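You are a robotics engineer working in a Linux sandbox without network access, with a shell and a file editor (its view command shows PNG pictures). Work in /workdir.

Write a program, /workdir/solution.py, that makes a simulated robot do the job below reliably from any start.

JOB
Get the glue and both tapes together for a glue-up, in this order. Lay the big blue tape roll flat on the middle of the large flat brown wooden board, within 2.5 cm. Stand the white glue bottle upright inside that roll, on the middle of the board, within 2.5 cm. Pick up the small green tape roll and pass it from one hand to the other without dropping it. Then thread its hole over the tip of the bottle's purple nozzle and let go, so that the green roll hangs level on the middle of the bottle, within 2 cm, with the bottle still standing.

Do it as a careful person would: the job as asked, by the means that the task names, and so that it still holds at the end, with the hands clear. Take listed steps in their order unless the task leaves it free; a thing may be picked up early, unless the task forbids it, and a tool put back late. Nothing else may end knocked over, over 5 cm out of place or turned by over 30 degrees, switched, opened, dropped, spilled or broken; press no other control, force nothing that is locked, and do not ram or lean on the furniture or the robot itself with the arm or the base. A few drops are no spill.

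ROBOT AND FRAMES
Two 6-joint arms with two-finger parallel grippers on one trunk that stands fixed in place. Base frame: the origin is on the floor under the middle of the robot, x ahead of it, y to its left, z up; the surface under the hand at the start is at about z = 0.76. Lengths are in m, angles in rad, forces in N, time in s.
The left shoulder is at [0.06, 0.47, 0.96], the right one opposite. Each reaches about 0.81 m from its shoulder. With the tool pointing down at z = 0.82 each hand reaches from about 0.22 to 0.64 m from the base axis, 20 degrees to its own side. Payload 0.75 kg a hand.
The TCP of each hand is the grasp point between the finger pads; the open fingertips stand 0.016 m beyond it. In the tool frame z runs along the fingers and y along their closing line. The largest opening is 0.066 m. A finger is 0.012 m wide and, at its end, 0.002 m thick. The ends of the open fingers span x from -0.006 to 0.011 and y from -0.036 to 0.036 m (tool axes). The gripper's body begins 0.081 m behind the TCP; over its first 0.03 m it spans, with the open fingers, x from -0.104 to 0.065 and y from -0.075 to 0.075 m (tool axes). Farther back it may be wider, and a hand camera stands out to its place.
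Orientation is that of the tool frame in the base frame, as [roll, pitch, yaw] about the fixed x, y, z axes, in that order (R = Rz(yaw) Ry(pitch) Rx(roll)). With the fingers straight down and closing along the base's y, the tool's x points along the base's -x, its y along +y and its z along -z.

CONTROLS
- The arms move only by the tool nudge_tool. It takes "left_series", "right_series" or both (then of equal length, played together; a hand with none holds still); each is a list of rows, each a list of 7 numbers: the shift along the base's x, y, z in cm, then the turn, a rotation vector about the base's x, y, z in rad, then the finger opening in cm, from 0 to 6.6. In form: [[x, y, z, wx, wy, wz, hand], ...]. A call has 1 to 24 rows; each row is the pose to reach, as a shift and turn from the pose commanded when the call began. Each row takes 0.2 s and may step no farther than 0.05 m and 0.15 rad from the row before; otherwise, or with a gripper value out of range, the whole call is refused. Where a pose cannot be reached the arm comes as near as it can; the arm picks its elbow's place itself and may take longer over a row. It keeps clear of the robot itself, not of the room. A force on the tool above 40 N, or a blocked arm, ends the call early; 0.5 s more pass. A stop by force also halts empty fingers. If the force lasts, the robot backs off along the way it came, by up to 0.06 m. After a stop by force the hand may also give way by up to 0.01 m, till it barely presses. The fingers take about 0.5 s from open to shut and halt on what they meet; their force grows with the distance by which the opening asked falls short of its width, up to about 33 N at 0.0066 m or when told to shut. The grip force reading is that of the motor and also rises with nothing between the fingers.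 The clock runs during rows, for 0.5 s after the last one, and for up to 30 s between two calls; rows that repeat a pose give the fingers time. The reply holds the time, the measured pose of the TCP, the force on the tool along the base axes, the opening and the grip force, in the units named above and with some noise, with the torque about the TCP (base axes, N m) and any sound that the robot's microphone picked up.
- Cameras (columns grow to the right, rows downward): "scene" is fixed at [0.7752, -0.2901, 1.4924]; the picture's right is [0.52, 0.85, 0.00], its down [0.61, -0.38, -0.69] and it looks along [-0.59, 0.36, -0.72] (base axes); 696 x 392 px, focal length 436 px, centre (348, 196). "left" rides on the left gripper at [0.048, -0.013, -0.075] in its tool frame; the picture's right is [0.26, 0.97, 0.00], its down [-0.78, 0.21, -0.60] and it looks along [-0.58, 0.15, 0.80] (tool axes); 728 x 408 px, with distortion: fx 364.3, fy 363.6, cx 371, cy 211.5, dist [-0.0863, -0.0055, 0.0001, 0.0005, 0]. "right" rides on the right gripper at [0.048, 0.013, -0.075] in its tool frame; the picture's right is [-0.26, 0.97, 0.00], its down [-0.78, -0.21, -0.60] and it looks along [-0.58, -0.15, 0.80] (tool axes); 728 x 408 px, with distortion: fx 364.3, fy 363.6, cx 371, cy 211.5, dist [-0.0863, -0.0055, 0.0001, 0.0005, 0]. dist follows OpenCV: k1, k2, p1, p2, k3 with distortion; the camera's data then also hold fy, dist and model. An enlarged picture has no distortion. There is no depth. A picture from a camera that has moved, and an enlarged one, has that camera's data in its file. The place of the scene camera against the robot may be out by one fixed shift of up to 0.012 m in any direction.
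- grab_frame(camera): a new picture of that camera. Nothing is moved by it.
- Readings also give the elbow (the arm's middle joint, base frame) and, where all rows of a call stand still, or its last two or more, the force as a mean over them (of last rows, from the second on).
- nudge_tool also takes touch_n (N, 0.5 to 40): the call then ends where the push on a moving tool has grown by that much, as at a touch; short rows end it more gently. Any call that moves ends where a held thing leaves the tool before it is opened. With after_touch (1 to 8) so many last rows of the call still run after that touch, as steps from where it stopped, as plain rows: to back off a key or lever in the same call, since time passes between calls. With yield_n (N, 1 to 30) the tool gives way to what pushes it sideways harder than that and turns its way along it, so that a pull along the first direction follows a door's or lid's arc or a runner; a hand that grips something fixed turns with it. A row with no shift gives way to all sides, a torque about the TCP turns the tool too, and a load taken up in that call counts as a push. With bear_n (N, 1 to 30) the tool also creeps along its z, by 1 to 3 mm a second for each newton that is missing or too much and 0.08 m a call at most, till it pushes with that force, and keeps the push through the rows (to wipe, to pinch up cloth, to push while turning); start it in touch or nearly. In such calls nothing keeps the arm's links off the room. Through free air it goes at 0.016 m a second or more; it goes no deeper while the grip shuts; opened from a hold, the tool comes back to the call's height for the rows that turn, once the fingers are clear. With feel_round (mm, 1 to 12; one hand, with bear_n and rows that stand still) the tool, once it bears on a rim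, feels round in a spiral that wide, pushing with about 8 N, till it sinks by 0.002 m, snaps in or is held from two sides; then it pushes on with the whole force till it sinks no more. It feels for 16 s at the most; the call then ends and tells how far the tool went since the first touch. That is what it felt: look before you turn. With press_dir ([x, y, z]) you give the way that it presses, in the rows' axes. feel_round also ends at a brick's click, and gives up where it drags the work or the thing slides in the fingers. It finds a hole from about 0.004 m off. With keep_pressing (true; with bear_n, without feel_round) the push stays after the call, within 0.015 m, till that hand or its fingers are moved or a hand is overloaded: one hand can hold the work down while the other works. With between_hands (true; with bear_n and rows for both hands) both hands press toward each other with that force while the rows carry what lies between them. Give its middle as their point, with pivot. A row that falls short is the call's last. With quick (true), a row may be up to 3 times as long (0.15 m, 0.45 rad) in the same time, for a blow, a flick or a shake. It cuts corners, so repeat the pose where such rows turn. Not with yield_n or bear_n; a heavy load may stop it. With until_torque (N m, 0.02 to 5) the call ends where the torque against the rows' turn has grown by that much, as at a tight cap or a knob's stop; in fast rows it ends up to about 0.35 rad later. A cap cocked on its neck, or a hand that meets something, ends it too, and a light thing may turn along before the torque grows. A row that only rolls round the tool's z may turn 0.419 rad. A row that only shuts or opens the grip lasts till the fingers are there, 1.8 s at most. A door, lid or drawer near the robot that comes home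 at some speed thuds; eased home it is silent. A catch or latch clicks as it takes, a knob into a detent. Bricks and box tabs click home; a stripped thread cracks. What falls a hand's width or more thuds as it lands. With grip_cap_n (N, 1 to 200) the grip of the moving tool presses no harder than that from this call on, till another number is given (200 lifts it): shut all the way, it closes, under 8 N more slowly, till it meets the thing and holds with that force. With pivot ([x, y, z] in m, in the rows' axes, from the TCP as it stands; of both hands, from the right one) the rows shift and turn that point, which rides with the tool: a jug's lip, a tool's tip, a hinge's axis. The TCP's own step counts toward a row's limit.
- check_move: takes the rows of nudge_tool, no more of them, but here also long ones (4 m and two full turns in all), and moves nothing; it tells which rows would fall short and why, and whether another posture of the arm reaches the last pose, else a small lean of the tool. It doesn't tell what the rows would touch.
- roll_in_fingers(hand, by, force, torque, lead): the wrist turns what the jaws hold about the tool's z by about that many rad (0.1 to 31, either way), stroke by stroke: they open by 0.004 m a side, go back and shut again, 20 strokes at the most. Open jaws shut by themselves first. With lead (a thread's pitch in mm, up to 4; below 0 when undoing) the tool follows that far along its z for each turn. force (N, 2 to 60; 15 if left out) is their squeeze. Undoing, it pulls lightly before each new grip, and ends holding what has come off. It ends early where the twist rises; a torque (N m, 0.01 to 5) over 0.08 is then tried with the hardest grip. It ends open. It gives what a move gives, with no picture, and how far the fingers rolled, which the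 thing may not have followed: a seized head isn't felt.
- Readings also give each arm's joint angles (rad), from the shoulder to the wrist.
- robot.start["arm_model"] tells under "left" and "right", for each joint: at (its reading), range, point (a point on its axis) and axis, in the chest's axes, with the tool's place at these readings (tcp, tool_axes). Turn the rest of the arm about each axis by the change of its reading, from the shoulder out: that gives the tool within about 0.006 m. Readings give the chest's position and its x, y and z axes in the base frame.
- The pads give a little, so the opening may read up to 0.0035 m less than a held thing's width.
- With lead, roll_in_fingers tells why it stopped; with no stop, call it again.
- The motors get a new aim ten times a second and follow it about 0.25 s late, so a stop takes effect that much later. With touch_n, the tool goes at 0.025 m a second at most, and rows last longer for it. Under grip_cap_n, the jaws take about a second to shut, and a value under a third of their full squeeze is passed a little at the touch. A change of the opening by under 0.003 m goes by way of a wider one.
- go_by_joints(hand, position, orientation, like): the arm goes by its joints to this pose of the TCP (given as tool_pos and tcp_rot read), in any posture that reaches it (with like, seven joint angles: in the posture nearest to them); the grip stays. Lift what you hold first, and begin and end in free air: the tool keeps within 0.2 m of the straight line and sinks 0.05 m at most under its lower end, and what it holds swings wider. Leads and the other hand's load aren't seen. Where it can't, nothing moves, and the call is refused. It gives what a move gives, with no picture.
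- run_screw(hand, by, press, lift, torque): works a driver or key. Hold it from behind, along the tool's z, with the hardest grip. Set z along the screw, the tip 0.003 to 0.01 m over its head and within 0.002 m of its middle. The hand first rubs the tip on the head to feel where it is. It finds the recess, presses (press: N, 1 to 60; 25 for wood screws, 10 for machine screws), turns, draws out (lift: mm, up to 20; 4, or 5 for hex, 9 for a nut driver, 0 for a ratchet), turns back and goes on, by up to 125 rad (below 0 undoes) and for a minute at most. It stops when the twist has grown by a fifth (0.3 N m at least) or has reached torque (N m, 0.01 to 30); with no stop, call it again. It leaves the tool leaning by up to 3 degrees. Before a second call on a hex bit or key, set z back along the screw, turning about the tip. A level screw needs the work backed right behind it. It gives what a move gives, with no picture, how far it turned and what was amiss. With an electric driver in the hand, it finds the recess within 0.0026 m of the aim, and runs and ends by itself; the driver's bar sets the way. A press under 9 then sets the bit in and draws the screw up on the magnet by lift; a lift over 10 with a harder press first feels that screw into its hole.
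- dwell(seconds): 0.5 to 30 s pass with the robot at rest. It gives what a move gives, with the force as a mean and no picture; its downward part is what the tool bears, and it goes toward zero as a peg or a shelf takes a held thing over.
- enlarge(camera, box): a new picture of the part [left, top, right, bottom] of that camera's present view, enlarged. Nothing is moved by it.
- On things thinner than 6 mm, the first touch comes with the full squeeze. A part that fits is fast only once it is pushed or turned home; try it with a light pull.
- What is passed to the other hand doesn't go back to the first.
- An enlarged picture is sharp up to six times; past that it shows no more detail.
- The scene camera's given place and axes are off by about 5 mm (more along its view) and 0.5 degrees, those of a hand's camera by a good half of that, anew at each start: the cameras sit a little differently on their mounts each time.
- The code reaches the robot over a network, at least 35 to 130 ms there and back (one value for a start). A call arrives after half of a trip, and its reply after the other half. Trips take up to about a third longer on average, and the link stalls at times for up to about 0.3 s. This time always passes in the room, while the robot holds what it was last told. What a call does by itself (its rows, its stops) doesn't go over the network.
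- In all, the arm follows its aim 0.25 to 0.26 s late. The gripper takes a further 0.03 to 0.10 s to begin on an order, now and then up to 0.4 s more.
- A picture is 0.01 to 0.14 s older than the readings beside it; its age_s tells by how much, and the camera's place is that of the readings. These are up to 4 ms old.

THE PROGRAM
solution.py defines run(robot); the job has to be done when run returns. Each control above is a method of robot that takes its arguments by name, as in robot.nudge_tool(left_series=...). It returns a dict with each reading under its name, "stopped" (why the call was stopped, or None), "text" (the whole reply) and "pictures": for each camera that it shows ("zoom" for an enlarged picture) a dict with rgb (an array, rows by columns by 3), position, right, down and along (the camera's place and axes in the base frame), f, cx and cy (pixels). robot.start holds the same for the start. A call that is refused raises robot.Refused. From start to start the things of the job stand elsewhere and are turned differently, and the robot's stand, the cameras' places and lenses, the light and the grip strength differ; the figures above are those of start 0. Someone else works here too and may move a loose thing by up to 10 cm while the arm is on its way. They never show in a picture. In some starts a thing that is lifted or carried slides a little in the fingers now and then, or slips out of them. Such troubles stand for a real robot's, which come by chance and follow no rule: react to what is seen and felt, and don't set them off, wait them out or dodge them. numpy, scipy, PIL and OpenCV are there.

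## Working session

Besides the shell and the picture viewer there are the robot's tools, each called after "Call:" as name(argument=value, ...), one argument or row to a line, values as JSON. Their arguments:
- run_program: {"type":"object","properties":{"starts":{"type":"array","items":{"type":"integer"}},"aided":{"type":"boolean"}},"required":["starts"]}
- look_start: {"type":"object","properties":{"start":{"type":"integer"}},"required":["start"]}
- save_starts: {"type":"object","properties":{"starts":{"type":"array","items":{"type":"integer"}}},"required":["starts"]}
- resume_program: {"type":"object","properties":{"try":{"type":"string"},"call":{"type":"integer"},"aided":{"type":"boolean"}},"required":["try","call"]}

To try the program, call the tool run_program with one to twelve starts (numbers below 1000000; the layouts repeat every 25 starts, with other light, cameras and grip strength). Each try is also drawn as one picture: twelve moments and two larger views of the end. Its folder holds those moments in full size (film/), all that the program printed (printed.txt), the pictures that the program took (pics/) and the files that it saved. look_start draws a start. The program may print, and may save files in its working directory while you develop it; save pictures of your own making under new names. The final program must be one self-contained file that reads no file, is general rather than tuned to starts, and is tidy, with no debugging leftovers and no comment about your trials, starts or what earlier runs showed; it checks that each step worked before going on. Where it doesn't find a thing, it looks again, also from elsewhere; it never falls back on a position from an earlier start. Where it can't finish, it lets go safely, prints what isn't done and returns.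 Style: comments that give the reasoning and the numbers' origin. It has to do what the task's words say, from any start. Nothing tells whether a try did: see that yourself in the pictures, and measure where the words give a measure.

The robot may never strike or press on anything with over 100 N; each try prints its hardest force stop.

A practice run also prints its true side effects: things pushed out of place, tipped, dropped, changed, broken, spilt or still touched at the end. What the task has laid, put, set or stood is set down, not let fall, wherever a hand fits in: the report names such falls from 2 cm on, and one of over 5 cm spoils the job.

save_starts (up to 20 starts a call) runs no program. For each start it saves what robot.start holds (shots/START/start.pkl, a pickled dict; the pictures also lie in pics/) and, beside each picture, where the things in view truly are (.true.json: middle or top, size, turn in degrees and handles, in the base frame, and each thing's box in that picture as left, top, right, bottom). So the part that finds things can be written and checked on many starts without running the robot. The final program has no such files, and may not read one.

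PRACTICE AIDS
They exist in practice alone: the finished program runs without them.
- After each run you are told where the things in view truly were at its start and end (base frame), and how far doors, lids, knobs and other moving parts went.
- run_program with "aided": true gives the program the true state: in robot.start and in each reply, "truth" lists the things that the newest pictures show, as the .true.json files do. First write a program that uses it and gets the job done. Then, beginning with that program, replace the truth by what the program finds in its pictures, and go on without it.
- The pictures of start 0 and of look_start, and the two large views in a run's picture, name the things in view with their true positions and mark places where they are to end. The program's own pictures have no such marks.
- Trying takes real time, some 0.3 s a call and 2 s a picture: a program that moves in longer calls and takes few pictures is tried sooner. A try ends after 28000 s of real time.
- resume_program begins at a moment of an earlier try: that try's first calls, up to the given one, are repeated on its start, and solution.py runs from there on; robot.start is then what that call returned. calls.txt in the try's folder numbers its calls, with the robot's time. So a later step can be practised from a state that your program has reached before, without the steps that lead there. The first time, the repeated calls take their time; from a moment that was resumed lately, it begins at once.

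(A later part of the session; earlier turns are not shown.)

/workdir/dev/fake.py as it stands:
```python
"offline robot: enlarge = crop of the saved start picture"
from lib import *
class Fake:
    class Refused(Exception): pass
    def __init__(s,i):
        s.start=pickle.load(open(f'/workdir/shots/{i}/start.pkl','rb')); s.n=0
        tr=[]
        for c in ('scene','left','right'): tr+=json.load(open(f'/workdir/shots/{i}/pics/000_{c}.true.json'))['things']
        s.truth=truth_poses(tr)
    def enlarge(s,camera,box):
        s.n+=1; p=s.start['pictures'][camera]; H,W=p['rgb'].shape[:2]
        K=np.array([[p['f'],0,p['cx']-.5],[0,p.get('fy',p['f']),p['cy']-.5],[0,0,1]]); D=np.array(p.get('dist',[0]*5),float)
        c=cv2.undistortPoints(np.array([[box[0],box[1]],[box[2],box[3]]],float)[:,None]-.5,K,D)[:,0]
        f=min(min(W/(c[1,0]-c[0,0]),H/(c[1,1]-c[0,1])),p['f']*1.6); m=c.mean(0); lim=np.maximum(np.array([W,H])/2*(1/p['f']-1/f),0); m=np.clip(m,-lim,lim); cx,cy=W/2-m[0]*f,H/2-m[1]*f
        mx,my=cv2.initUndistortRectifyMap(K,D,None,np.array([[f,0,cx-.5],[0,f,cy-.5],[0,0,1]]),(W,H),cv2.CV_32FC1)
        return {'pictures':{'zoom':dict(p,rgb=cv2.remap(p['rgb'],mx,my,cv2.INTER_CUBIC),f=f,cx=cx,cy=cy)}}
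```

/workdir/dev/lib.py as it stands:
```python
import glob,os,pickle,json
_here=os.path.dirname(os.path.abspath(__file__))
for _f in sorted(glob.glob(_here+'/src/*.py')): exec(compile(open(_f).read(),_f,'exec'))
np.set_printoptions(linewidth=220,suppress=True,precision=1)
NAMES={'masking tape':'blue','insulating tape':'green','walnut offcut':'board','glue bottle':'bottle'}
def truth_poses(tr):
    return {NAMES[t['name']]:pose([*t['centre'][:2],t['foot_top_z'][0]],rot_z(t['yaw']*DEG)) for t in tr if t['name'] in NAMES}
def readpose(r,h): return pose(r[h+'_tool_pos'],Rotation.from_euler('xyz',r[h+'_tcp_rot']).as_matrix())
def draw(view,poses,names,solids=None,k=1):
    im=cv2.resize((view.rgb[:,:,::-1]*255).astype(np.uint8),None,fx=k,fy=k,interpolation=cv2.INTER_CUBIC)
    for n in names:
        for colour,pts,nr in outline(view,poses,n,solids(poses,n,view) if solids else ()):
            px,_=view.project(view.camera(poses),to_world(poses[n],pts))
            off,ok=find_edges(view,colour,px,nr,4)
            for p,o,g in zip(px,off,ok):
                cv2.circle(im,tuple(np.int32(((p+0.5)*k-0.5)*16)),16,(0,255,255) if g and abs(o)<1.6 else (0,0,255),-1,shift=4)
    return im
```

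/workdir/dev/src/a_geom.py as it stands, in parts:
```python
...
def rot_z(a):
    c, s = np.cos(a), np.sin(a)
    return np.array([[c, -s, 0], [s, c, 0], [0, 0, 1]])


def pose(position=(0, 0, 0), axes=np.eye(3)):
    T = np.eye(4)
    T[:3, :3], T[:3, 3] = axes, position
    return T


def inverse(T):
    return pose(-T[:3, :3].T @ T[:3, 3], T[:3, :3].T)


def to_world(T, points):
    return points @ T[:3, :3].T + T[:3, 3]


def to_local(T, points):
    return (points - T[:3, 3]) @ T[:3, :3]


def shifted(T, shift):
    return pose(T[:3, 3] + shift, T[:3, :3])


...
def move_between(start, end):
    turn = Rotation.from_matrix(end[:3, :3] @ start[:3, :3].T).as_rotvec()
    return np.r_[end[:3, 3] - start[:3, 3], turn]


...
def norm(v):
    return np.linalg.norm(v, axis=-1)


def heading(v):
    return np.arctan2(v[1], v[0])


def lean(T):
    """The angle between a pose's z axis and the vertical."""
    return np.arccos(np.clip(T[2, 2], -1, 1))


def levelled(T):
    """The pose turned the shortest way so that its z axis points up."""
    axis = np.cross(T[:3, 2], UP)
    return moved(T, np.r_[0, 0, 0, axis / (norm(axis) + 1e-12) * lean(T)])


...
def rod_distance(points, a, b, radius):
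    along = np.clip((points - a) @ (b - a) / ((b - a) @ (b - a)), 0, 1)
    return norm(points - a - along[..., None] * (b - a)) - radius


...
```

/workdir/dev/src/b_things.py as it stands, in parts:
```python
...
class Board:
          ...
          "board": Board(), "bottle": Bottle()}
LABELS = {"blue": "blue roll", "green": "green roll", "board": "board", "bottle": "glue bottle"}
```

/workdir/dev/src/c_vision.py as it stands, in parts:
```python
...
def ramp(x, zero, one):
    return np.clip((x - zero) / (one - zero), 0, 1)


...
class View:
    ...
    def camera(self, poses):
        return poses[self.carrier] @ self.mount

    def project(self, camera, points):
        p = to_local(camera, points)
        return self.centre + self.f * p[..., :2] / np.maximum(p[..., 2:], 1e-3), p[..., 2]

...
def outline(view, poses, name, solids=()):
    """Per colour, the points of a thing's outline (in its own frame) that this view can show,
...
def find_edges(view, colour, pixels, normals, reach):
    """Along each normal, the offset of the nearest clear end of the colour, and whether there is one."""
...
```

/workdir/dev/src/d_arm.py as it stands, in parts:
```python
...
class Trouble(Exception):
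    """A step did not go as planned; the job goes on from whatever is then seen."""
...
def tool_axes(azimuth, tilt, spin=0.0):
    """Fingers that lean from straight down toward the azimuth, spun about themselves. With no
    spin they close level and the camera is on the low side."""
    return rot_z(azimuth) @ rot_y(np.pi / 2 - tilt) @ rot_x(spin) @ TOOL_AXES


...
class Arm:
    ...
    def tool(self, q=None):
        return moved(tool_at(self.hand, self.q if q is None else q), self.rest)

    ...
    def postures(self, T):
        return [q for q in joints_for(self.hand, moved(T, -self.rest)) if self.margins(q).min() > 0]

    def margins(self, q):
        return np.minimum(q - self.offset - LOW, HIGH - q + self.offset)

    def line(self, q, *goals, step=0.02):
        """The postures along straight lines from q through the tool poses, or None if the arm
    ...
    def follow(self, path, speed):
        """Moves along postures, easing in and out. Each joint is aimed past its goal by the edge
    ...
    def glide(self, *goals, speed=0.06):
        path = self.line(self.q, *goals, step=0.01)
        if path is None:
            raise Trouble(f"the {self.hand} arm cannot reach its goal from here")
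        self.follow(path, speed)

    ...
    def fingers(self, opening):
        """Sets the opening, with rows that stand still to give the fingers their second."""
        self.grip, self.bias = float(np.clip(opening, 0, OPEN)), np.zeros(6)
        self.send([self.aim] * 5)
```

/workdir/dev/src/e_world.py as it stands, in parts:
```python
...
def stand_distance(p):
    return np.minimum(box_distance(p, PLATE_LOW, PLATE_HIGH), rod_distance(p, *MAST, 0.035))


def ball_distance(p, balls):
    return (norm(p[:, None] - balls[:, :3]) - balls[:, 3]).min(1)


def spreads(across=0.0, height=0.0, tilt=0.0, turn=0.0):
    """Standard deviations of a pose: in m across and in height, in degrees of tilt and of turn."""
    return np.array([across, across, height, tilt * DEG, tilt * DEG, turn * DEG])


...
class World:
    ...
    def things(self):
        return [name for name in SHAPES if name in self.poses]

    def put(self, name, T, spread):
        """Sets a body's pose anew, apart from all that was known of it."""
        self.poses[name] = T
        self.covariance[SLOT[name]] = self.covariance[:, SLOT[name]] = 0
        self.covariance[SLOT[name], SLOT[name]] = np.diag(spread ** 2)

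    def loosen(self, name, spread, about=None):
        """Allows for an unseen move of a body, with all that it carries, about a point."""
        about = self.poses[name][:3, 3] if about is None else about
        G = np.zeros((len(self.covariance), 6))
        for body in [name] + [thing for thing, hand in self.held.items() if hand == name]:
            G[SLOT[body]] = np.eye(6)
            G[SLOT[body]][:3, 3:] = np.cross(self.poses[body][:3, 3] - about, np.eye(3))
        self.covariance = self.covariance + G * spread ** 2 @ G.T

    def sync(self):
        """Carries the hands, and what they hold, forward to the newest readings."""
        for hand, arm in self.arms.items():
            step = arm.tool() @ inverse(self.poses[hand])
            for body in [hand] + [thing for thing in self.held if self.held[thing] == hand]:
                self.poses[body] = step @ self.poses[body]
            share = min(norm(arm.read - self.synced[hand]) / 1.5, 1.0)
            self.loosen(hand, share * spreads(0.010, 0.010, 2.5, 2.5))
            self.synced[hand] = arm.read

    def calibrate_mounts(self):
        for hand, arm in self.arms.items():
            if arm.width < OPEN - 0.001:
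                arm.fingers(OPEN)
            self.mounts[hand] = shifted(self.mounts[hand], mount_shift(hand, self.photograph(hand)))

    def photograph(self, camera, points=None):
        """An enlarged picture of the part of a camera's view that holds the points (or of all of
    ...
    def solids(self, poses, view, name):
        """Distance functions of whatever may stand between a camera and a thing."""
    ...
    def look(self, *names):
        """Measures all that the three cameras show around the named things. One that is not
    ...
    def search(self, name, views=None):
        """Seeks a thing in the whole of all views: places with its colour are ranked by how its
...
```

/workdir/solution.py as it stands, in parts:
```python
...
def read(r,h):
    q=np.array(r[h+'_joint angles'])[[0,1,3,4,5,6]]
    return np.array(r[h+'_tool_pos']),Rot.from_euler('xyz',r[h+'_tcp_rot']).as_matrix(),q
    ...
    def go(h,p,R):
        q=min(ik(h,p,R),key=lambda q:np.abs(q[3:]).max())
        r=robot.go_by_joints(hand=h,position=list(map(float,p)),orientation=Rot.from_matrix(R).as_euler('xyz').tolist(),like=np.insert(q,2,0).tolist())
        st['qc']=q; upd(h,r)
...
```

```bash
cd /workdir && cat > dev/src/f_plan.py <<'E'


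# ---------------------------------------------------------------------------------------------
# Planning: every thing that is carried is round where it is held, so a grasp may be turned about
# the thing's axis, at the pick and again at the goal. All turns are tried, and weighed by how
# easy they are on the arm and how much room they leave.
# ---------------------------------------------------------------------------------------------

TURNS = np.arange(24) * 15 * DEG
CLUTTER_Z = BENCH_Z + 0.05      # the brush and the cloth stay under this; they are not sought


class Grasp:
    """The tool's pose in a thing's frame, where it comes from, the opening it comes with, and
    the width it should close on."""

    def __init__(self, tool, entry, opening, width, cost=0.0):
        self.tool, self.entry, self.opening, self.width, self.cost = tool, entry, opening, width, cost

    def turned(self, angle):
        R = rot_z(angle)
        return Grasp(pose(axes=R) @ self.tool, R @ self.entry, self.opening, self.width, self.cost)

    def stations(self, T):
        """Tool poses on the way to a thing at T: where the camera sees it whole and a hand that is
        2 cm off still misses it, just short of it, and around it."""
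        near = shifted(self.tool, self.entry)
        return [T @ shifted(near, -0.07 * near[:3, 2]), T @ near, T @ self.tool]


def wall_grasps(roll):
    """One finger in the hole, one outside, the tips 4 mm over the roll's underside. The hand may
    lean along the wall to reach farther."""
    thickness = roll.radius - roll.hole
    for tilt, side in itertools.product(np.array([0, 15, 30, 45]) * DEG, (1, -1)):
        place = [roll.wall, -side * 0.006 * np.sin(tilt), 0.004 + FINGERTIP * np.cos(tilt) + 0.005 * np.sin(tilt)]
        yield Grasp(pose(place, tool_axes(side * np.pi / 2, tilt)), UP * (roll.height + 0.012),
                    thickness + 0.7 * roll.hole + 0.008, thickness, (tilt / 0.5) ** 2)


def cap_grasps(bottle):
    """Across the stiff cap: the bottle then hangs plumb and is not squeezed."""
    for tilt, spin in itertools.product(np.array([30, 45, 60, 75]) * DEG, (0, np.pi)):
        axes = tool_axes(0, tilt, spin)
        place = UP * bottle.cap[:2, 0].mean() - (0.002 + 0.004 * np.cos(tilt)) * axes[:, 2] - 0.002 * axes[:, 0]
        yield Grasp(pose(place, axes), -0.045 * axes[:, 2], OPEN, 2 * bottle.cap[0, 1], ((tilt - 1.0) / 0.4) ** 2)


def face_grasps(roll):
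    """From the side, on the two flat faces, the tips 1.5 mm short of the hole: this leaves the
    hole free for the cap. It needs the roll to be in the air."""
    for spin in (np.pi / 2, -np.pi / 2):
        axes = tool_axes(0, np.pi / 2, spin)
        place = np.array([-roll.hole - 0.0015 - FINGERTIP, 0, roll.height / 2]) - 0.002 * axes[:, 0]
        yield Grasp(pose(place, axes), -0.03 * axes[:, 2], 0.046, roll.height)


def strain(arm, q):
    """Grows as a joint nears its stop, the elbow gets straight or the two rolls get in line: there
    the arm could not make the corrections that the pictures will ask for."""
    short = np.r_[0.4 - arm.margins(q), 1.4 * (BEND + 0.75 - q[2]), 0.5 - abs(q[4])]
    return ((np.maximum(short, 0) / 0.15) ** 2).sum()


def ball_gap(balls, others):
    return (ball_distance(balls[:, :3], others) - balls[:, 3]).min()


def sight_gap(eye, point, balls):
    return (rod_distance(balls[:, :3], point, eye, 0) - balls[:, 3]).min()


class Planner:
    def __init__(self, world):
        self.world = world

    def room(self, balls, touched=(), gone=()):
        """The least gap between an arm's balls and the stand, the bench or a thing. The fingers
        (the first ten balls) may meet what is `touched`; what is `gone` counts for nothing."""
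        poses, hand = self.world.poses, balls[:-6]
        gaps = [(stand_distance(hand[:, :3]) - hand[:, 3]).min(), (hand[10:, 2] - hand[10:, 3]).min() - BENCH_Z - 0.02]
        for name in self.world.things():
            if name not in gone:
                part = hand[10:] if name in touched else hand
                gaps.append((SHAPES[name].distance(to_local(poses[name], part[:, :3])) - part[:, 3]).min())
        return min(gaps)

    def options(self, arm, stations, opening, touched=(), gone=(), watched=None):
        """(cost, postures) for each way in which the arm can pass through the tool poses."""
        for q in arm.postures(stations[0]):
            chain = [q]
            for T in stations[1:]:
                chain += [p for p in arm.postures(T) if np.abs(p - chain[-1]).max() < 1.0][:1]
            if len(chain) < len(stations):
                continue
            balls = [arm.balls(q, opening) for q in chain]
            room = min(self.room(b, touched, gone) for b in balls)
            if room > 0.002:
                over_clutter = (balls[-1][10:, 2] - balls[-1][10:, 3]).min() - CLUTTER_Z
                cost = (max(strain(arm, q) for q in chain) + (max(0.03 - room, 0) / 0.008) ** 2
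                        + (max(0.025 - over_clutter, 0) / 0.015) ** 2 + 0.1 * (chain[-1][3:] ** 2).sum())
                if watched is not None:
                    cost += 3 * ramp(sight_gap(self.world.poses["scene"][:3, 3], watched, balls[-1][10:]), 0.04, 0.0)
                yield cost, chain

    def picks(self, arm, name, grasp, T=None):
        """(cost, postures, turned grasp) for a thing, cheapest first."""
        gone = () if T is None else (name,)
        T = self.world.poses[name] if T is None else T
        found = [(cost + grasp.cost, chain, turned) for turned in map(grasp.turned, TURNS)
                 for cost, chain in self.options(arm, turned.stations(T), turned.opening, (name,), gone)]
        return sorted(found, key=lambda option: option[0])

    def placings(self, arm, name, grip, site, hover):
        """(cost, postures) for bringing a thing, level, from `hover` over a site down on to it,
        with the tool at `grip` in the thing's frame; cheapest first."""
        found = []
        for turn in TURNS:
            T = pose(site, rot_z(turn)) @ grip
            found += self.options(arm, [shifted(T, UP * hover), T], 0.04, SHAPES, (name,), site + UP * 0.02)
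        return sorted(found, key=lambda option: option[0])

    def transfer(self, name, grasps, site, hover, hands=HANDS):
        """The best (arm, grasp, postures at the pick, postures at the site) for moving a thing."""
        plans = []
        for arm, grasp in itertools.product([self.world.arms[hand] for hand in hands], grasps):
            picks = self.picks(arm, name, grasp)[:8]
            placings = self.placings(arm, name, grasp.tool, site, hover)[:8] if picks else []
            for (first, start, turned), (second, end) in itertools.product(picks, placings):
                plans.append((first + second + 0.3 * np.abs(start[-1] - end[0]).sum(), arm, turned, start, end))
        for _, arm, grasp, start, end in sorted(plans, key=lambda plan: plan[0])[:200]:
            if name != "bottle" or next(self.level_paths(arm, start[-1], end[0]), None):
                return arm, grasp, start, end
        return None

    @staticmethod
    def level_paths(arm, start, goal):
        """Paths up, across and down that do not tip what is carried, the lowest first."""
        a, b = arm.tool(start), arm.tool(goal)
        for rise in (0.0, 0.02, 0.05, 0.1, 0.15, 0.2):
            z = max(a[2, 3], b[2, 3]) + rise
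            path = arm.line(start, shifted(a, UP * (z - a[2, 3])), shifted(b, UP * (z - b[2, 3])), b)
            if path and np.abs(path[-1] - goal).max() < 0.1 and min(abs(q[4]) for q in path) > 0.12:
                yield path

    @staticmethod
    def joint_routes(arm, start, goal):
        """Corner postures of ways that are straight in joint space, the arm more and more raised."""
        for first, last in ((0, 0), (0.25, 0), (0, 0.25), (0.25, 0.25), (0.6, 0.25), (0.25, 0.6), (0.6, 0.6), (1.0, 1.0)):
            corners = [q - lift * np.eye(6)[1] for q, lift in ((start, first), (goal, last)) if lift]
            if all(arm.margins(q).min() > 0.05 for q in corners):
                yield [start, *corners, goal]

    def path_room(self, arm, path):
        """The least gap along a path, for the arm and its load, also to the other arm and the
        clutter. Near its ends, which may be tight by design, the gaps count for more."""
        world, other = self.world, self.world.arms[OTHER[arm.hand]]
        load = [name for name in world.held if world.held[name] == arm.hand]
        others, ends, gaps = other.balls(other.q, other.width), [arm.tool(q)[:3, 3] for q in (path[0], path[-1])], []
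        for q in path:
            balls, T = arm.balls(q, arm.width), arm.tool(q)
            gap = min(self.room(balls, gone=load), ball_gap(balls, others), T[2, 3] - FINGERTIP - CLUTTER_Z + 0.02)
            for name in load:
                corners = np.vstack([part for _, part in SHAPES[name].parts])[::4]
                points = to_world(T @ inverse(arm.tool()) @ world.poses[name], corners)
                gap = min(gap, points[:, 2].min() - CLUTTER_Z + 0.02, stand_distance(points).min(),
                          ball_distance(points, others).min(),
                          *(SHAPES[thing].distance(to_local(world.poses[thing], points)).min()
                            for thing in world.things() if thing != name))
            gaps.append(gap + max(0.03 - 0.5 * min(norm(T[:3, 3] - end) for end in ends), 0))
        return min(gaps)

    def perch(self, arm, site, busy):
        """A posture from which an idle arm's camera sees a site, out of the way of the other arm's
        postures `busy` and out of the scene camera's sight of the things."""
        other, eye, found = self.world.arms[OTHER[arm.hand]], self.world.poses["scene"][:3, 3], []
        others, last = np.vstack([other.balls(q, OPEN) for q in busy]), other.balls(busy[-1], 0.03)[10:]
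        toward = heading(site - SHOULDER[arm.hand])
        for swing, out, z in itertools.product(np.arange(-75, 76, 25) * DEG, (0.24, 0.32, 0.42), (1.06, 1.16)):
            place = np.r_[SHOULDER[arm.hand][:2], z] + rot_z(toward + swing)[:, 0] * out
            # The free part of the picture lies 25 degrees off the fingers' direction.
            tilt = np.arctan2(norm((site - place)[:2]), z - site[2]) - 25 * DEG
            for q in arm.postures(pose(place, tool_axes(heading(site - place), tilt))):
                balls = arm.balls(q, OPEN)
                room = min(self.room(balls), ball_gap(balls, others))
                hides = sum(ramp(sight_gap(eye, point, balls), 0.08, 0.02) for point in
                            [site, site] + [self.world.poses[name][:3, 3] for name in self.world.things()])
                # Two cameras fix a place best when they look at it from different sides.
                alike = ((place - site) @ (eye - site) / norm(place - site) / norm(eye - site)) ** 2
                found.append((strain(arm, q) + (max(0.1 - room, 0) / 0.015) ** 2 + 2 * hides + 4 * alike
                              + 6 * ramp(sight_gap(place, site, last), 0.06, 0.0) + 3 * norm(place - site)
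                              + 0.3 * np.abs(q - arm.q).sum(), q))
        return min(found, key=lambda option: option[0])[1]

    def meeting(self, giver, taker, site, hover):
        """Where and how the green roll changes hands: (giver's posture, taker's postures, grasp).
        It stays near where it was picked up, so that there is something under it."""
        T, plans = self.world.poses["green"], []
        grip = inverse(T) @ giver.tool()
        way = ((site + SHOULDER[taker.hand]) / 2 - T[:3, 3]) * [1, 1, 0]
        grasps = [(grasp, self.placings(taker, "green", grasp.tool, site, hover)) for grasp in face_grasps(SHAPES["green"])]
        for distance, rise in itertools.product((0, 0.08, 0.16, 0.24, 0.32), (0.10, 0.16)):
            place = T[:3, 3] + way / norm(way) * distance + UP * rise
            offers = [(cost, chain[0], turn) for turn in TURNS[::2] for cost, chain in
                      self.options(giver, [pose(place, rot_z(turn)) @ grip], 0.04, gone=("green",))]
            for grasp, placings in grasps:
                takes = self.picks(taker, "green", grasp, pose(place))[:5] if placings else []
                for (first, q, turn), (second, chain, turned) in itertools.product(offers, takes):
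                    gap = ball_gap(taker.balls(chain[-1], grasp.opening), giver.balls(q, 0.03))
                    body_gap = ball_gap(taker.balls(chain[-1], grasp.opening)[10:], giver.balls(q, 0.03)[10:])
                    cost = (first + second + placings[0][0] + 5 * distance + 10 * rise + (max(0.012 - gap, 0) / 0.003) ** 2
                            + (max(0.05 - body_gap, 0) / 0.012) ** 2 + 0.3 * np.abs(chain[-1] - placings[0][1][0]).sum())
                    plans.append((cost, q, chain, turned.turned(-turn)))
        if not plans:
            raise Trouble("the hands find no place to meet")
        return min(plans, key=lambda plan: plan[0])[1:]
E
cat > dev/src/g_job.py <<'E'


# ---------------------------------------------------------------------------------------------
# The job. Each round looks at how things stand and does the first step that is not done, so a
# thing that was moved, slid or fell is dealt with like any other state.
# ---------------------------------------------------------------------------------------------

STEPS = {"blue": "the blue roll does not lie flat on the middle of the board",
         "bottle": "the glue bottle does not stand inside the blue roll",
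         "green": "the green roll does not hang on the bottle"}
# The green roll comes to rest where the bottle's shoulder is as wide as its hole. It is let go
# 6 mm higher, which leaves the lower finger room to open.
GREEN_REST, GREEN_RELEASE = 0.121, 0.127
# Heights over the goal at which a thing is lined up anew, and how closely (m). The first is clear
# of what it goes on or in; the bottle has 5 mm of play in the blue roll, the cap 3 mm in the green.
DESCENTS = {"blue": ((0.05, 0.004), (0.01, 0.003)),
            "bottle": ((0.05, 0.003), (0.032, 0.0015), (0.01, 0.002)),
            "green": ((0.065, 0.002), (0.03, 0.001), (0.012, 0.002))}


class Job:
    def __init__(self, robot):
        self.world = World(robot)
        self.arms, self.planner = self.world.arms, Planner(self.world)
        self.receiver = None                # the hand to which the green roll has been passed

    def at(self, name):
        self.world.sync()
        return self.world.poses[name]

    def site(self, name):
        """Where a thing's underside is to go."""
        top = to_world(self.at("board"), UP * Board.height)
        if name == "green":
            return to_world(self.at("bottle"), UP * GREEN_RELEASE)
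        return top if name == "blue" else np.r_[self.at("blue")[:2, 3], top[2]]

    def done(self, name):
        """Whether a step holds, by measures a little stricter than those of the job."""
        if name in self.world.held or not {name, "board"} <= set(self.world.things()):
            return False
        T, middle = self.at(name), self.site("blue")
        if name == "green":
            x, y, z = to_local(self.at("bottle"), T[:3, 3])
            return np.hypot(x, y) < 0.01 and abs(z - GREEN_REST) < 0.012 and lean(T) < 12 * DEG
        return (norm((T[:3, 3] - middle)[:2]) < 0.02 and abs(T[2, 3] - middle[2]) < 0.006 and lean(T) < 5 * DEG
                and norm((T[:3, 3] - self.site(name))[:2]) < 0.02)

    def travel(self, arm, *goals):
        """Brings an arm, with its load, to the first of the postures to which there is a clear way."""
        self.world.sync()
        load = [name for name in self.world.held if self.world.held[name] == arm.hand]
        best = -np.inf, None, None
        for goal in goals:
            ways = [(path, None) for path in self.planner.level_paths(arm, arm.q, goal)] if load else []
            if load != ["bottle"]:
                ways += [(np.vstack([np.linspace(a, b, 16) for a, b in zip(corners, corners[1:])]), corners[1:])
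                         for corners in self.planner.joint_routes(arm, arm.q, goal)]
            for path, corners in ways:
                # A level path is followed to millimetres; one in joint space sags by up to 3 cm.
                room = self.planner.path_room(arm, path) - (0.015 if corners else 0)
                if room > best[0]:
                    best = room, path, corners
                if room > 0.025:
                    break
            if best[0] > 0.025:
                break
        room, path, corners = best
        if room < 0.005:
            raise Trouble(f"the {arm.hand} arm finds no clear way")
        if corners is None:
            arm.follow(path, 0.12)
        for q in corners or ():
            arm.swing(q)

    def line_up(self, arm, goal, names, tolerance):
        """Moves the tool to goal(), looks, and corrects until it is there."""
        for _ in range(4):
            arm.glide(goal())
            self.world.look(*names)
            miss = move_between(arm.tool(), goal())
            if norm(miss[:3]) > 0.025:
                raise Trouble("something has moved")
            if norm(miss[:3]) < tolerance and norm(miss[3:]) < 2 * DEG:
                return
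        if norm(miss[:3]) > tolerance + 0.003:
            raise Trouble(f"the {arm.hand} hand does not get to its place")

    def take(self, arm, name, grasp):
        """From the first station of a grasp: closes in on a thing and grips it."""
        planned = self.at(name)
        if name not in self.world.held:     # it may have been moved while the arm was on its way
            self.world.loosen(name, spreads(0.012, 0, 0, 5))
        self.world.look(name)
        if norm((self.at(name) - planned)[:3, 3]) > 0.035:
            raise Trouble(f"the {LABELS[name]} has been moved")
        self.line_up(arm, lambda: grasp.stations(self.at(name))[1], [name], 0.004)
        if grasp.opening < OPEN:
            arm.fingers(grasp.opening)
        self.line_up(arm, lambda: grasp.stations(self.at(name))[2], [name], 0.0025)
        arm.fingers(0)
        self.world.sync()
        # The pads give up to 3.5 mm, and flat pads bridge the curve of a roll's hole.
        if not -0.005 < arm.width - grasp.width < 0.006:
            arm.fingers(grasp.opening)
            raise Trouble(f"the fingers did not close on the {LABELS[name]}")
        self.world.loosen(name, spreads(0.003, 0.002, 3, 5))
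        self.world.held[name] = arm.hand

    def lift(self, arm, name):
        arm.glide(shifted(arm.tool(), UP * 0.055))
        self.world.look(name)

    def set_down(self, arm, name, site, descents, around):
        """Carries a thing over its site, lowers it in stages and lets go."""
        def goal(height):
            T = self.at(name)
            return pose(site() + UP * height, levelled(T)[:3, :3]) @ inverse(T) @ arm.tool()

        grip = inverse(self.at(name)) @ arm.tool()
        placings = self.planner.placings(arm, name, grip, site(), descents[0][0])
        placings.sort(key=lambda option: option[0] + 0.3 * np.abs(option[1][0] - arm.q).sum())
        self.travel(arm, *[chain[0] for _, chain in placings[:12]])
        planned = site()
        self.world.look(name, *around)
        if norm(site() - planned) > 0.03:
            raise Trouble("the goal has been moved")
        for height, tolerance in descents:
            self.line_up(arm, lambda: goal(height), [name, *around], tolerance)
        # What is set on something is aimed 1.5 mm lower, so that it bears for sure, and lightly.
        arm.glide(goal(0 if name == "green" and around else -0.0015), speed=0.02)
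        self.world.look(name, *around)
        if abs(self.at(name)[2, 3] - site()[2]) > 0.005:
            raise Trouble(f"the {LABELS[name]} does not go all the way down")
        self.let_go(arm, name)
        self.world.look(name, *around)

    def let_go(self, arm, name):
        self.world.sync()
        level = abs(arm.tool()[2, 1]) > 0.7         # one finger is under the thing
        arm.fingers(arm.width + (0.009 if level else 0.022))
        del self.world.held[name]
        self.world.loosen(name, spreads(0.003, 0.005, 4, 5) if level else spreads(0.002, 0.002, 2, 3))
        self.back_off(arm)

    def back_off(self, arm):
        """Takes a hand out of close quarters: up with a load or from above, else along its fingers."""
        T = arm.tool()
        steep = T[2, 2] < -0.65 or arm.hand in self.world.held.values()
        near = shifted(T, 0.04 * (UP if steep else -T[:3, 2]))
        far = shifted(near, 0.05 * (UP if arm.hand in self.world.held.values() else -T[:3, 2]))
        path = arm.line(arm.q, near, far, step=0.01) or arm.line(arm.q, near, step=0.01)
        if path:
            arm.follow(path, 0.06)

    def watch(self, arm, site, busy):
        if arm.grip < OPEN and arm.hand not in self.world.held.values():
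            arm.fingers(OPEN)
        self.travel(arm, self.planner.perch(arm, site, busy))

    def fetch(self, name, plan, site):
        arm, grasp, start, end = plan
        self.watch(self.arms[OTHER[arm.hand]], site, [arm.q] + start + end)
        if arm.grip < OPEN:
            arm.fingers(OPEN)
        self.travel(arm, start[0])
        self.take(arm, name, grasp)
        self.lift(arm, name)

    def stack(self, name, grasps, around):
        if name not in self.world.held:
            plan = self.planner.transfer(name, list(grasps), self.site(name), DESCENTS[name][0][0])
            if plan is None:
                raise Trouble(f"neither arm can bring the {LABELS[name]} to the board")
            self.fetch(name, plan, self.site(name) + UP * 0.03)
        self.set_down(self.arms[self.world.held[name]], name, lambda: self.site(name), DESCENTS[name], around)

    def hang_green(self):
        roll, site, hover = SHAPES["green"], self.site("green"), DESCENTS["green"][0][0]
        if "green" not in self.world.held:
            plans = []
            for giver, taker in itertools.permutations(self.arms.values()):
                picks = [pick for grasp in wall_grasps(roll) for pick in self.planner.picks(giver, "green", grasp)[:1]]
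                placings = [p for grasp in face_grasps(roll) for p in self.planner.placings(taker, "green", grasp.tool, site, hover)[:1]]
                plans += [(a[0] + b[0], giver, a[2], a[1]) for a in picks for b in placings]
            if not plans:
                raise Trouble("no hand can pick up the green roll while the other reaches the bottle")
            _, giver, grasp, start = min(plans, key=lambda plan: plan[0])
            self.fetch("green", (giver, grasp, start, []), self.at("green")[:3, 3])
        if self.world.held["green"] != self.receiver:
            self.hand_over(self.arms[self.world.held["green"]], site, hover)
        taker = self.arms[self.receiver]
        placings = self.planner.placings(taker, "green", inverse(self.at("green")) @ taker.tool(), site, hover)
        self.watch(self.arms[OTHER[self.receiver]], site, [taker.q] + (placings[0][1] if placings else []))
        self.set_down(taker, "green", lambda: self.site("green"), DESCENTS["green"], ["bottle"])

    def hand_over(self, giver, site, hover):
        taker = self.arms[OTHER[giver.hand]]
        offer, chain, grasp = self.planner.meeting(giver, taker, site, hover)
        self.travel(giver, offer)
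        self.world.look("green")
        self.travel(taker, self.planner_start(taker, grasp, chain))
        self.take(taker, "green", grasp)
        self.receiver = taker.hand
        giver.fingers(giver.width + 0.014)
        self.back_off(giver)
        self.world.look("green")

    def planner_start(self, arm, grasp, chain):
        return min(arm.postures(grasp.stations(self.at("green"))[0]) or chain[:1], key=lambda q: np.abs(q - chain[0]).sum())

    def survey(self):
        views = None
        for name in SHAPES:
            if name not in self.world.things():
                views = views or [self.world.photograph(camera) for camera in ("scene", *HANDS)]
                if not self.world.search(name, views):
                    raise Trouble(f"the {LABELS[name]} is not found")

    def run(self):
        self.world.calibrate_mounts()
        for _ in range(10):
            try:
                self.survey()
                if not self.done("blue"):
                    self.stack("blue", wall_grasps(SHAPES["blue"]), ["board"])
                elif not self.done("bottle"):
                    self.stack("bottle", cap_grasps(SHAPES["bottle"]), ["blue"])
                elif not self.done("green"):
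                    self.hang_green()
                else:
                    break
            except Trouble as trouble:
                print("Trying again:", trouble)
                for arm in self.arms.values():
                    self.back_off(arm)
        print([text for name, text in STEPS.items() if not self.done(name)])


def run(robot):
    Job(robot).run()
E
cat > dev/debug.py <<'E'


# ---- development hooks (not part of the final program) ----
import pickle as _pickle, time as _time, traceback as _tb
_NAMES={'masking tape':'blue','insulating tape':'green','walnut offcut':'board','glue bottle':'bottle'}
_D=dict(n=0,truth={},log=[],t=0.0,fit=None,calls=0,out=[])
np.set_printoptions(linewidth=250,suppress=True,precision=1)
def _say(*a): _D['out'].append(' '.join(map(str,a)))
class _Spy:
    def __init__(s,r): s._r=r; s.start=r.start; s.Refused=r.Refused
    def __getattr__(s,k):
        def f(**a):
            r=getattr(s._r,k)(**a); _D['calls']+=1; _D['t']=r.get('t',_D['t'])
            for t in r.get('truth') or []:
                if t['name'] in _NAMES: _D['truth'][_NAMES[t['name']]]=t
            if r.get('stopped'): _say('   STOP',k,r['stopped'],'|',r['text'][:300])
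            if 'sound' in r and r['sound']: _say('   SOUND',r['sound'])
            return r
        return f
_fit0=fit
def fit(e,c,views,names,solids):
    out=_fit0(e,c,views,names,solids); _D['fit']=(views,names,solids,out,e); _dump(); return out
def _dump():
    views,names,solids,(poses,cov,support),e=_D['fit']; _D['n']+=1; ims=[]
    for v in views:
        im=np.uint8(255*v.rgb[:,:,::-1]**0.8).copy()
        for n in names:
            for colour,pts,nr in outline(v,poses,n,solids(poses,v,n)):
                px,_=v.project(v.camera(poses),to_world(poses[n],pts)); off,ok=find_edges(v,colour,px,nr,4)
                for p,o,g in zip(px,off,ok): cv2.circle(im,tuple(np.int32(p*16)),16,(0,255,255) if g and abs(o)<1.6 else (0,0,255),-1,shift=4)
        cv2.putText(im,'%d %s'%(_D['n'],v.carrier),(5,22),0,0.7,(0,255,0),2); c=np.zeros((409,728,3),np.uint8); k=min(728/im.shape[1],409/im.shape[0],1)
        if k<1: im=cv2.resize(im,None,fx=k,fy=k)
        c[:im.shape[0],:im.shape[1]]=im[:409,:728]; ims.append(c)
    while len(ims)<3: ims.append(np.zeros((409,728,3),np.uint8))
    cv2.imwrite('look%03d.jpg'%_D['n'],np.hstack(ims),[1,85])
_look0=World.look
def _look(self,*names,**k):
    _D['truth']={}; before={h:a.tool() for h,a in self.arms.items()}
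    try: return _look0(self,*names,**k)
    finally:
        sup=_D['fit'][3][2]; s=' '.join('%s.%s=%d/%d'%(v.carrier[0],n[:3],*x) for (v,n),x in sup.items() if n in names)
        err={}
        for n,t in _D['truth'].items():
            if n in self.poses: err[n]=1000*(to_world(self.poses[n],UP*SHAPES[n].height/2)-t['centre'])
        ref=err.get(names[-1] if len(names)>1 else 'board',np.zeros(3))
        es=' '.join('%s%s lean %.1f/%s'%(n[:3],(err[n]-ref).round(1),lean(self.poses[n])/DEG,_D['truth'][n]['tilt']) for n in names[:1] if n in err)
        hs=' '.join('%s%s'%(h[0],(move_between(before[h],a.tool())*[1e3,1e3,1e3,57.3,57.3,57.3]).round(1)) for h,a in self.arms.items() if norm(move_between(before[h],a.tool()))>0.004)
        gs=' '.join('grip%s w%.1f'%((1000*to_local(self.poses[n],self.poses[h][:3,3])).round(0),1000*self.arms[h].width) for n,h in self.held.items() if n in self.poses)
        _say('  look',_D['n'],'c%d t%.0f'%(_D['calls'],_D['t']),s,'|',es,'|',hs,'|',gs)
        _D['log'].append(dict(n=_D['n'],names=names,poses=dict(self.poses),cov=self.covariance.copy(),read={h:a.read for h,a in self.arms.items()},width={h:a.width for h,a in self.arms.items()},held=dict(self.held),truth=dict(_D['truth']),mounts=dict(self.mounts),before=before))
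World.look=_look
def _trace(cls,name,show):
    f0=getattr(cls,name)
    def f(self,*a,**k):
        _say(name,show(self,*a,**k),'c%d'%_D['calls']); return f0(self,*a,**k)
    setattr(cls,name,f)
_trace(Job,'take',lambda s,arm,name,g:'%s %s tilt %.0f q%s'%(arm.hand,name,np.arccos(-(s.world.poses[name]@g.tool)[2,2])/DEG,arm.q.round(2).tolist()))
_trace(Job,'set_down',lambda s,arm,name,*a:'%s %s'%(arm.hand,name))
_trace(Job,'let_go',lambda s,arm,name:'%s %s q%s'%(arm.hand,name,arm.q.round(2).tolist()))
_trace(Job,'hand_over',lambda s,*a:'')
_trace(World,'search',lambda s,name,*a,**k:name)
_glide0=Arm.glide
def _glide(self,*g,**k):
    _glide0(self,*g,**k); m=move_between(g[-1],self.tool())
    if norm(m[:3])>0.002: _say('   glide miss',(1000*m).round(1))
Arm.glide=_glide
_print0=print
def print(*a): _say('PRINT',*a); _print0(*a)
_run0=run
def run(robot):
    t=_time.time()
    try: _run0(_Spy(robot))
    except Exception: print(_tb.format_exc())
    _print0('looks',_D['n'],'calls',_D['calls'],'real %.0f'%(_time.time()-t))
    open('trace.txt','w').write('\n'.join(_D['out'])+'\n'); _pickle.dump(_D['log'],open('log.pkl','wb'))
E
cat > dev/build.py <<'E'
import glob,sys
s=''.join(open(f).read() for f in sorted(glob.glob('/workdir/dev/src/*.py')))
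for extra in sys.argv[1:]: s+=open('/workdir/dev/%s.py'%extra).read()
open('/workdir/solution.py','w').write(s); compile(s,'solution.py','exec'); print(len(s.splitlines()),'lines')
E
cat > dev/t4.py <<'E'
"offline plans from true poses"
import sys; sys.path.insert(0,'dev')
from fake import *
import time
np.set_printoptions(precision=2)
for i in range(int(sys.argv[1]),int(sys.argv[2])):
    r=Fake(i); j=Job(r); w=j.world; t=time.time(); out=[]
    if len(r.truth)<4: print(i,'incomplete'); continue
    for n,T in r.truth.items(): w.put(n,T,spreads(.001,.001,1,1))
    for n,g in (('blue',wall_grasps),('bottle',cap_grasps)):
        p=j.planner.transfer(n,list(g(SHAPES[n])),j.site(n),0.05)
        if p is None: out.append(n+' NONE')
        else:
            a,gr,s,e=p; out.append('%s %s t%.0f%s st %.1f %.1f room %.0f %.0f q5 %.2f %.2f'%(n,a.hand[0],np.arccos(-gr.tool[2,2])/DEG,'F' if gr.tool[2,0]>0.01 else ' ',max(strain(a,q) for q in s),max(strain(a,q) for q in e),1000*j.planner.room(a.balls(s[-1],gr.opening),(n,)),1000*j.planner.room(a.balls(e[-1],.04),SHAPES,(n,)),s[-1][4],e[-1][4]))
        w.poses[n]=pose(j.site(n))
    for h,a in w.arms.items():
        pk=[p[0] for g in wall_grasps(SHAPES['green']) for p in j.planner.picks(a,'green',g)[:1]]; pl=[p[0] for g in face_grasps(SHAPES['green']) for p in j.planner.placings(a,'green',g.tool,j.site('green'),.065)[:1]]
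        out.append('%s pick %.0f thr %.0f'%(h[0],min(pk+[99]),min(pl+[99])))
    print(i,'%.0fs'%(time.time()-t),' | '.join(out),flush=True)
E
(python3 dev/t4.py 0 13 > /tmp/a.txt 2>&1 &); python3 dev/t4.py 13 25 > /tmp/b.txt 2>&1; sleep 8; cat /tmp/a.txt /tmp/b.txt
```

```text
0 2s blue r t15  st 0.0 0.2 room 34 73 q5 0.77 1.24 | bottle r t45  st 0.0 0.1 room 56 134 q5 0.60 0.45 | l pick 28 thr 0 | r pick 0 thr 0
1 2s blue r t30  st 0.0 0.3 room 33 53 q5 0.73 0.73 | bottle r t45  st 0.0 0.0 room 56 134 q5 0.49 0.58 | l pick 99 thr 0 | r pick 0 thr 0
2 1s blue l t30  st 0.0 0.3 room 33 53 q5 0.84 0.72 | bottle l t60F st 0.0 0.0 room 55 95 q5 1.40 0.62 | l pick 10 thr 0 | r pick 99 thr 99
3 2s blue r t30  st 0.0 0.9 room 33 53 q5 0.60 0.70 | bottle r t60  st 0.4 0.0 room 62 110 q5 0.45 0.56 | l pick 99 thr 0 | r pick 0 thr 0
4 2s blue r t15  st 0.0 0.4 room 30 63 q5 1.02 0.96 | bottle l t60F st 0.0 0.0 room 55 95 q5 1.37 0.73 | l pick 99 thr 0 | r pick 0 thr 0
5 3s blue l t15  st 0.0 0.5 room 32 73 q5 0.78 1.01 | bottle r t45  st 0.0 0.0 room 56 134 q5 0.61 0.54 | l pick 7 thr 0 | r pick 0 thr 0
6 3s blue r t15  st 0.0 0.0 room 33 73 q5 0.64 0.87 | bottle r t45  st 0.0 0.0 room 56 134 q5 0.68 0.59 | l pick 12 thr 0 | r pick 0 thr 0
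7 2s blue r t0  st 0.0 0.0 room 38 88 q5 0.49 1.05 | bottle r t60  st 0.0 0.0 room 62 110 q5 -0.85 -0.51 | l pick 99 thr 99 | r pick 0 thr 0
8 3s blue l t15  st 0.0 0.0 room 46 73 q5 0.61 0.87 | bottle l t60F st 0.0 0.0 room 55 95 q5 1.21 1.00 | l pick 8 thr 0 | r pick 0 thr 0
9 3s blue r t15  st 0.0 0.0 room 31 70 q5 1.02 0.89 | bottle r t45  st 0.0 0.0 room 56 134 q5 0.63 0.66 | l pick 99 thr 0 | r pick 0 thr 0
10 2s blue r t15  st 0.0 0.3 room 29 73 q5 0.66 0.98 | bottle l t60F st 0.0 0.0 room 55 95 q5 1.28 0.70 | l pick 99 thr 0 | r pick 0 thr 0
11 2s blue r t30  st 0.0 0.2 room 31 43 q5 0.47 0.61 | bottle l t60F st 0.0 0.0 room 55 95 q5 1.34 0.94 | l pick 25 thr 0 | r pick 0 thr 0
12 2s blue r t0  st 0.0 0.4 room 35 88 q5 0.96 1.25 | bottle r t45  st 0.0 0.0 room 56 134 q5 0.69 0.66 | l pick 99 thr 0 | r pick 0 thr 0
13 3s blue r t15  st 0.0 0.0 room 31 73 q5 0.49 0.78 | bottle r t45  st 0.0 0.0 room 56 134 q5 0.50 0.56 | l pick 99 thr 0 | r pick 0 thr 0
14 2s blue l t15  st 0.0 0.1 room 32 73 q5 0.78 0.99 | bottle r t45  st 0.0 0.0 room 56 134 q5 0.64 0.53 | l pick 99 thr 0 | r pick 0 thr 0
15 2s blue l t15  st 0.3 0.5 room 28 73 q5 0.89 0.97 | bottle r t45  st 0.0 0.0 room 56 134 q5 0.66 0.59 | l pick 18 thr 0 | r pick 0 thr 0
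16 2s blue r t15  st 0.0 0.0 room 36 73 q5 0.79 0.91 | bottle r t45  st 0.0 0.0 room 56 134 q5 0.69 0.55 | l pick 99 thr 0 | r pick 0 thr 0
17 2s blue r t15  st 0.0 0.0 room 34 73 q5 0.63 0.87 | bottle r t60  st 0.0 0.0 room 62 110 q5 -0.55 -0.50 | l pick 99 thr 1 | r pick 0 thr 0
18 2s blue r t15  st 0.0 0.0 room 37 73 q5 0.63 1.00 | bottle l t60F st 0.0 0.0 room 55 95 q5 1.33 0.76 | l pick 99 thr 0 | r pick 0 thr 0
19 2s blue l t15  st 0.0 0.0 room 30 73 q5 0.63 0.94 | bottle l t60F st 0.0 0.0 room 55 95 q5 1.16 0.68 | l pick 99 thr 0 | r pick 0 thr 0
20 2s blue r t15  st 0.1 0.0 room 33 73 q5 1.09 0.95 | bottle r t75  st 1.0 0.0 room 63 84 q5 -0.39 -0.77 | l pick 99 thr 1 | r pick 0 thr 0
21 2s blue r t15  st 0.1 0.8 room 46 73 q5 0.46 1.01 | bottle r t45  st 0.0 0.1 room 56 134 q5 0.49 0.46 | l pick 99 thr 0 | r pick 0 thr 0
22 2s blue r t15  st 0.0 0.0 room 51 73 q5 0.56 0.94 | bottle r t60F st 0.1 0.0 room 55 95 q5 0.46 0.95 | l pick 99 thr 2 | r pick 0 thr 0
23 3s blue r t15  st 0.0 0.0 room 32 73 q5 0.70 0.88 | bottle r t45  st 0.0 0.0 room 56 134 q5 0.52 0.50 | l pick 99 thr 1 | r pick 0 thr 0
24 2s blue l t15  st 0.0 0.1 room 36 73 q5 0.94 0.92 | bottle l t60F st 0.0 0.0 room 55 95 q5 1.20 0.86 | l pick 99 thr 0 | r pick 0 thr 0
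```

```bash
cd /workdir && python3 dev/build.py debug
```

```text
1453 lines
```

Call:
run_program(
  starts=[0],
  aided=true,
)

```text
start 0: the program ran to its end; ended at 56 s after 62 calls; force stops 0; side effects: none; picture: runs/008_start0/film.png
truly, at the start (base frame, m): masking tape middle [0.265, 0.043, 0.772], turned -7.0 degrees; walnut offcut middle [0.461, -0.036, 0.77], turned -94.0 degrees; glue bottle middle [0.433, 0.114, 0.847], turned 59.0 degrees; insulating tape middle [0.239, -0.222, 0.769], turned -41.0 degrees; polishing cloth middle [0.516, -0.27, 0.768], its own corners [[0.455, -0.14, 0.761], [0.534, -0.291, 0.761], [0.558, -0.399, 0.761], [0.654, -0.259, 0.761]], 70% lying open; bench brush middle [0.518, 0.269, 0.783], turned -90.0 degrees
truly, at the end (base frame, m): masking tape middle [0.461, -0.037, 0.792], turned -82.0 degrees; walnut offcut middle [0.461, -0.036, 0.77], turned -94.0 degrees; glue bottle middle [0.433, 0.114, 0.847], turned 59.0 degrees; insulating tape middle [0.239, -0.222, 0.769], turned -41.0 degrees; maple test block middle [0.61, 0.4, 0.795], turned -78.0 degrees; bench brush middle [0.518, 0.269, 0.783], turned -90.0 degrees; pencil middle [0.595, 0.255, 0.764], turned -81.0 degrees; red test probe middle [0.675, -0.005, 0.765], turned -90.0 degrees; black test probe middle [0.675, 0.145, 0.765], turned -90.0 degrees; fretboard sample middle [0.75, 0.55, 0.77], turned -82.0 degrees; wiping cloth middle [0.765, 0.395, 0.761], its own corners [[0.691, 0.49, 0.761], [0.67, 0.321, 0.761], [0.839, 0.3, 0.761], [0.86, 0.469, 0.761]], 100% lying open; polishing cloth middle [0.516, -0.27, 0.768], its own corners [[0.455, -0.14, 0.761], [0.534, -0.291, 0.761], [0.558, -0.399, 0.761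], [0.654, -0.259, 0.761]], 70% lying open; guitar end jack plug middle [0.65, -0.23, 0.767], turned 179.0 degrees
Traceback (most recent call last):
  File "solution.py", line 1450, in run
    try: _run0(_Spy(robot))
         ~~~~~^^^^^^^^^^^^^
  File "solution.py", line 1378, in run
    Job(robot).run()
    ~~~~~~~~~~~~~~^^
  File "solution.py", line 1365, in run
    self.stack("bottle", cap_grasps(SHAPES["bottle"]), ["blue"])
    ~~~~~~~~~~^^^^^^^^^^^^^^^^^^^^^^^^^^^^^^^^^^^^^^^^^^^^^^^^^^
  File "solution.py", line 1312, in stack
    self.fetch(name, plan, self.site(name) + UP * 0.03)
    ~~~~~~~~~~^^^^^^^^^^^^^^^^^^^^^^^^^^^^^^^^^^^^^^^^^
  File "solution.py", line 1304, in fetch
    self.take(arm, name, grasp)
    ~~~~~~~~~^^^^^^^^^^^^^^^^^^
  File "solution.py", line 1433, in f
    _say(name,show(self,*a,**k),'c%d'%_D['calls']); return f0(self,*a,**k)
                                                           ~~^^^^^^^^^^^^^
  File "solution.py", line 1231, in take
    self.world.look(name)
    ~~~~~~~~~~~~~~~^^^^^^
  File "solution.py", line 1417, in _look
    try: return _look0(self,*names,**k)
                ~~~~~~^^^^^^^^^^^^^^^^^
  File "solution.py", line 854, in look
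    poses, covariance, support = fit(self.poses, self.covariance, views, self.things(), self.solids)
                                 ~~~^^^^^^^^^^^^^^^^^^^^^^^^^^^^^^^^^^^^^^^^^^^^^^^^^^^^^^^^^^^^^^^^
  File "solution.py", line 1400, in fit
    out=_fit0(e,c,views,names,solids); _D['fit']=(views,names,solids,out,e); _dump(); return out
  File "solution.py", line 450, in fit
    poses, spread = solve(poses, expected, covariance, marks)
                    ~~~~~^^^^^^^^^^^^^^^^^^^^^^^^^^^^^^^^^^^^
  File "solution.py", line 412, in solve
    g = stiffness @ np.concatenate([move_between(poses[name], expected[name]) if name in poses else np.zeros(6)
                                    ~~~~~~~~~~~~^^^^^^^^^^^^^^^^^^^^^^^^^^^^^
  File "solution.py", line 66, in move_between
    turn = Rotation.from_matrix(end[:3, :3] @ start[:3, :3].T).as_rotvec()
           ~~~~~~~~~~~~~~~~~~~~^^^^^^^^^^^^^^^^^^^^^^^^^^^^^^^
  File "scipy/spatial/transform/_rotation.pyx", line 1143, in scipy.spatial.transform._rotation.Rotation.from_matrix
ValueError: Non-positive determinant (left-handed or null coordinate frame) in rotation matrix 0: [[ 0. -0. -0.]
 [-0.  0.  0.]
 [-0.  0.  0.]].

looks 13 calls 62 real 88
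```

```bash
cd /workdir && cat runs/008_start0/trace.txt | head -14 && python3 - <<'E'
p='/workdir/dev/src/e_world.py'; s=open(p).read()
s=s.replace('''            step = arm.tool() @ inverse(self.poses[hand])
            for body in [hand] + [thing for thing in self.held if self.held[thing] == hand]:
                self.poses[body] = step @ self.poses[body]
''','''            for thing in self.load(hand):
                self.poses[thing] = arm.tool() @ np.linalg.inv(self.poses[hand]) @ self.poses[thing]
            self.poses[hand] = arm.tool()
''')
s=s.replace('''        for body in [name] + [thing for thing, hand in self.held.items() if hand == name]:''','''        for body in [name] + self.load(name):''')
s=s.replace('''    def put(self, name, T, spread):''','''    def load(self, hand):
        return [name for name in self.held if self.held[name] == hand]

    def put(self, name, T, spread):''')
open(p,'w').write(s)
p='/workdir/dev/src/f_plan.py'; s=open(p).read()
s=s.replace("load = [name for name in world.held if world.held[name] == arm.hand]","load = world.load(arm.hand)")
open(p,'w').write(s)
p='/workdir/dev/src/g_job.py'; s=open(p).read()
s=s.replace("load = [name for name in self.world.held if self.world.held[name] == arm.hand]","load = self.world.load(arm.hand)")
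open(p,'w').write(s)
p='/workdir/dev/debug.py'; s=open(p).read()
s=s.replace("print(_tb.format_exc())","print(_tb.format_exc()[-700:])")
open(p,'w').write(s)
E
python3 dev/build.py debug; wc -l dev/src/*
```

```text
search blue c5
search green c7
search board c9
search bottle c12
take right blue tilt 15 q[1.22, 0.49, 1.48, -0.19, 0.98, 0.75] c19
  look 5 c22 t11 s.blu=270/272 l.blu=271/280 r.blu=148/148 | blu[ 0.2 -0.   1.1] lean 0.1/0 | l[ 4.9 12.6  0.  -0.8 -0.8 -0.4] r[ 3.7  0.3  0.3 -0.6 -0.2 -0.1] | 
   glide miss [ 2.4 -0.1  0.9  0.1 -1.4 -1.1]
  look 6 c26 t15 s.blu=163/165 l.blu=260/267 r.blu=114/114 | blu[0.3 0.  1.1] lean 0.1/0 |  | 
  look 7 c31 t20 s.blu=115/118 l.blu=228/232 r.blu=93/101 | blu[ 0.2 -0.2  1.1] lean 0.1/0 |  | 
   glide miss [-2.4  0.1 -2.9 -7.2  6.9  1.7]
  look 8 c36 t26 s.blu=104/106 l.blu=126/127 r.blu=62/75 | blu[ 0.  -0.4  0.9] lean 1.2/1 |  | grip[ 23. -40.  21.] w17.2
set_down right blue c36
  look 9 c40 t32 s.blu=185/186 s.boa=115/117 l.blu=157/157 l.boa=56/56 r.blu=67/73 r.boa=23/29 | blu[-0.3 -0.   0.7] lean 0.7/0 | l[-4.8  3.5 -1.9 -0.2 -0.1  0.6] r[-2.2 -1.3  0.6 -0.1  0.3 -0.5] | grip[ 23. -40.  21.] w17.2
  look 10 c44 t34 s.blu=190/192 s.boa=113/116 l.blu=155/157 l.boa=56/56 r.blu=67/73 r.boa=28/32 | blu[0.4 0.1 0.2] lean 0.2/0 |  | grip[ 23. -40.  21.] w17.2
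1456 lines
  114 dev/src/a_geom.py
   67 dev/src/b_things.py
  288 dev/src/c_vision.py
  223 dev/src/d_arm.py
  232 dev/src/e_world.py
  216 dev/src/f_plan.py
  241 dev/src/g_job.py
 1381 total
```

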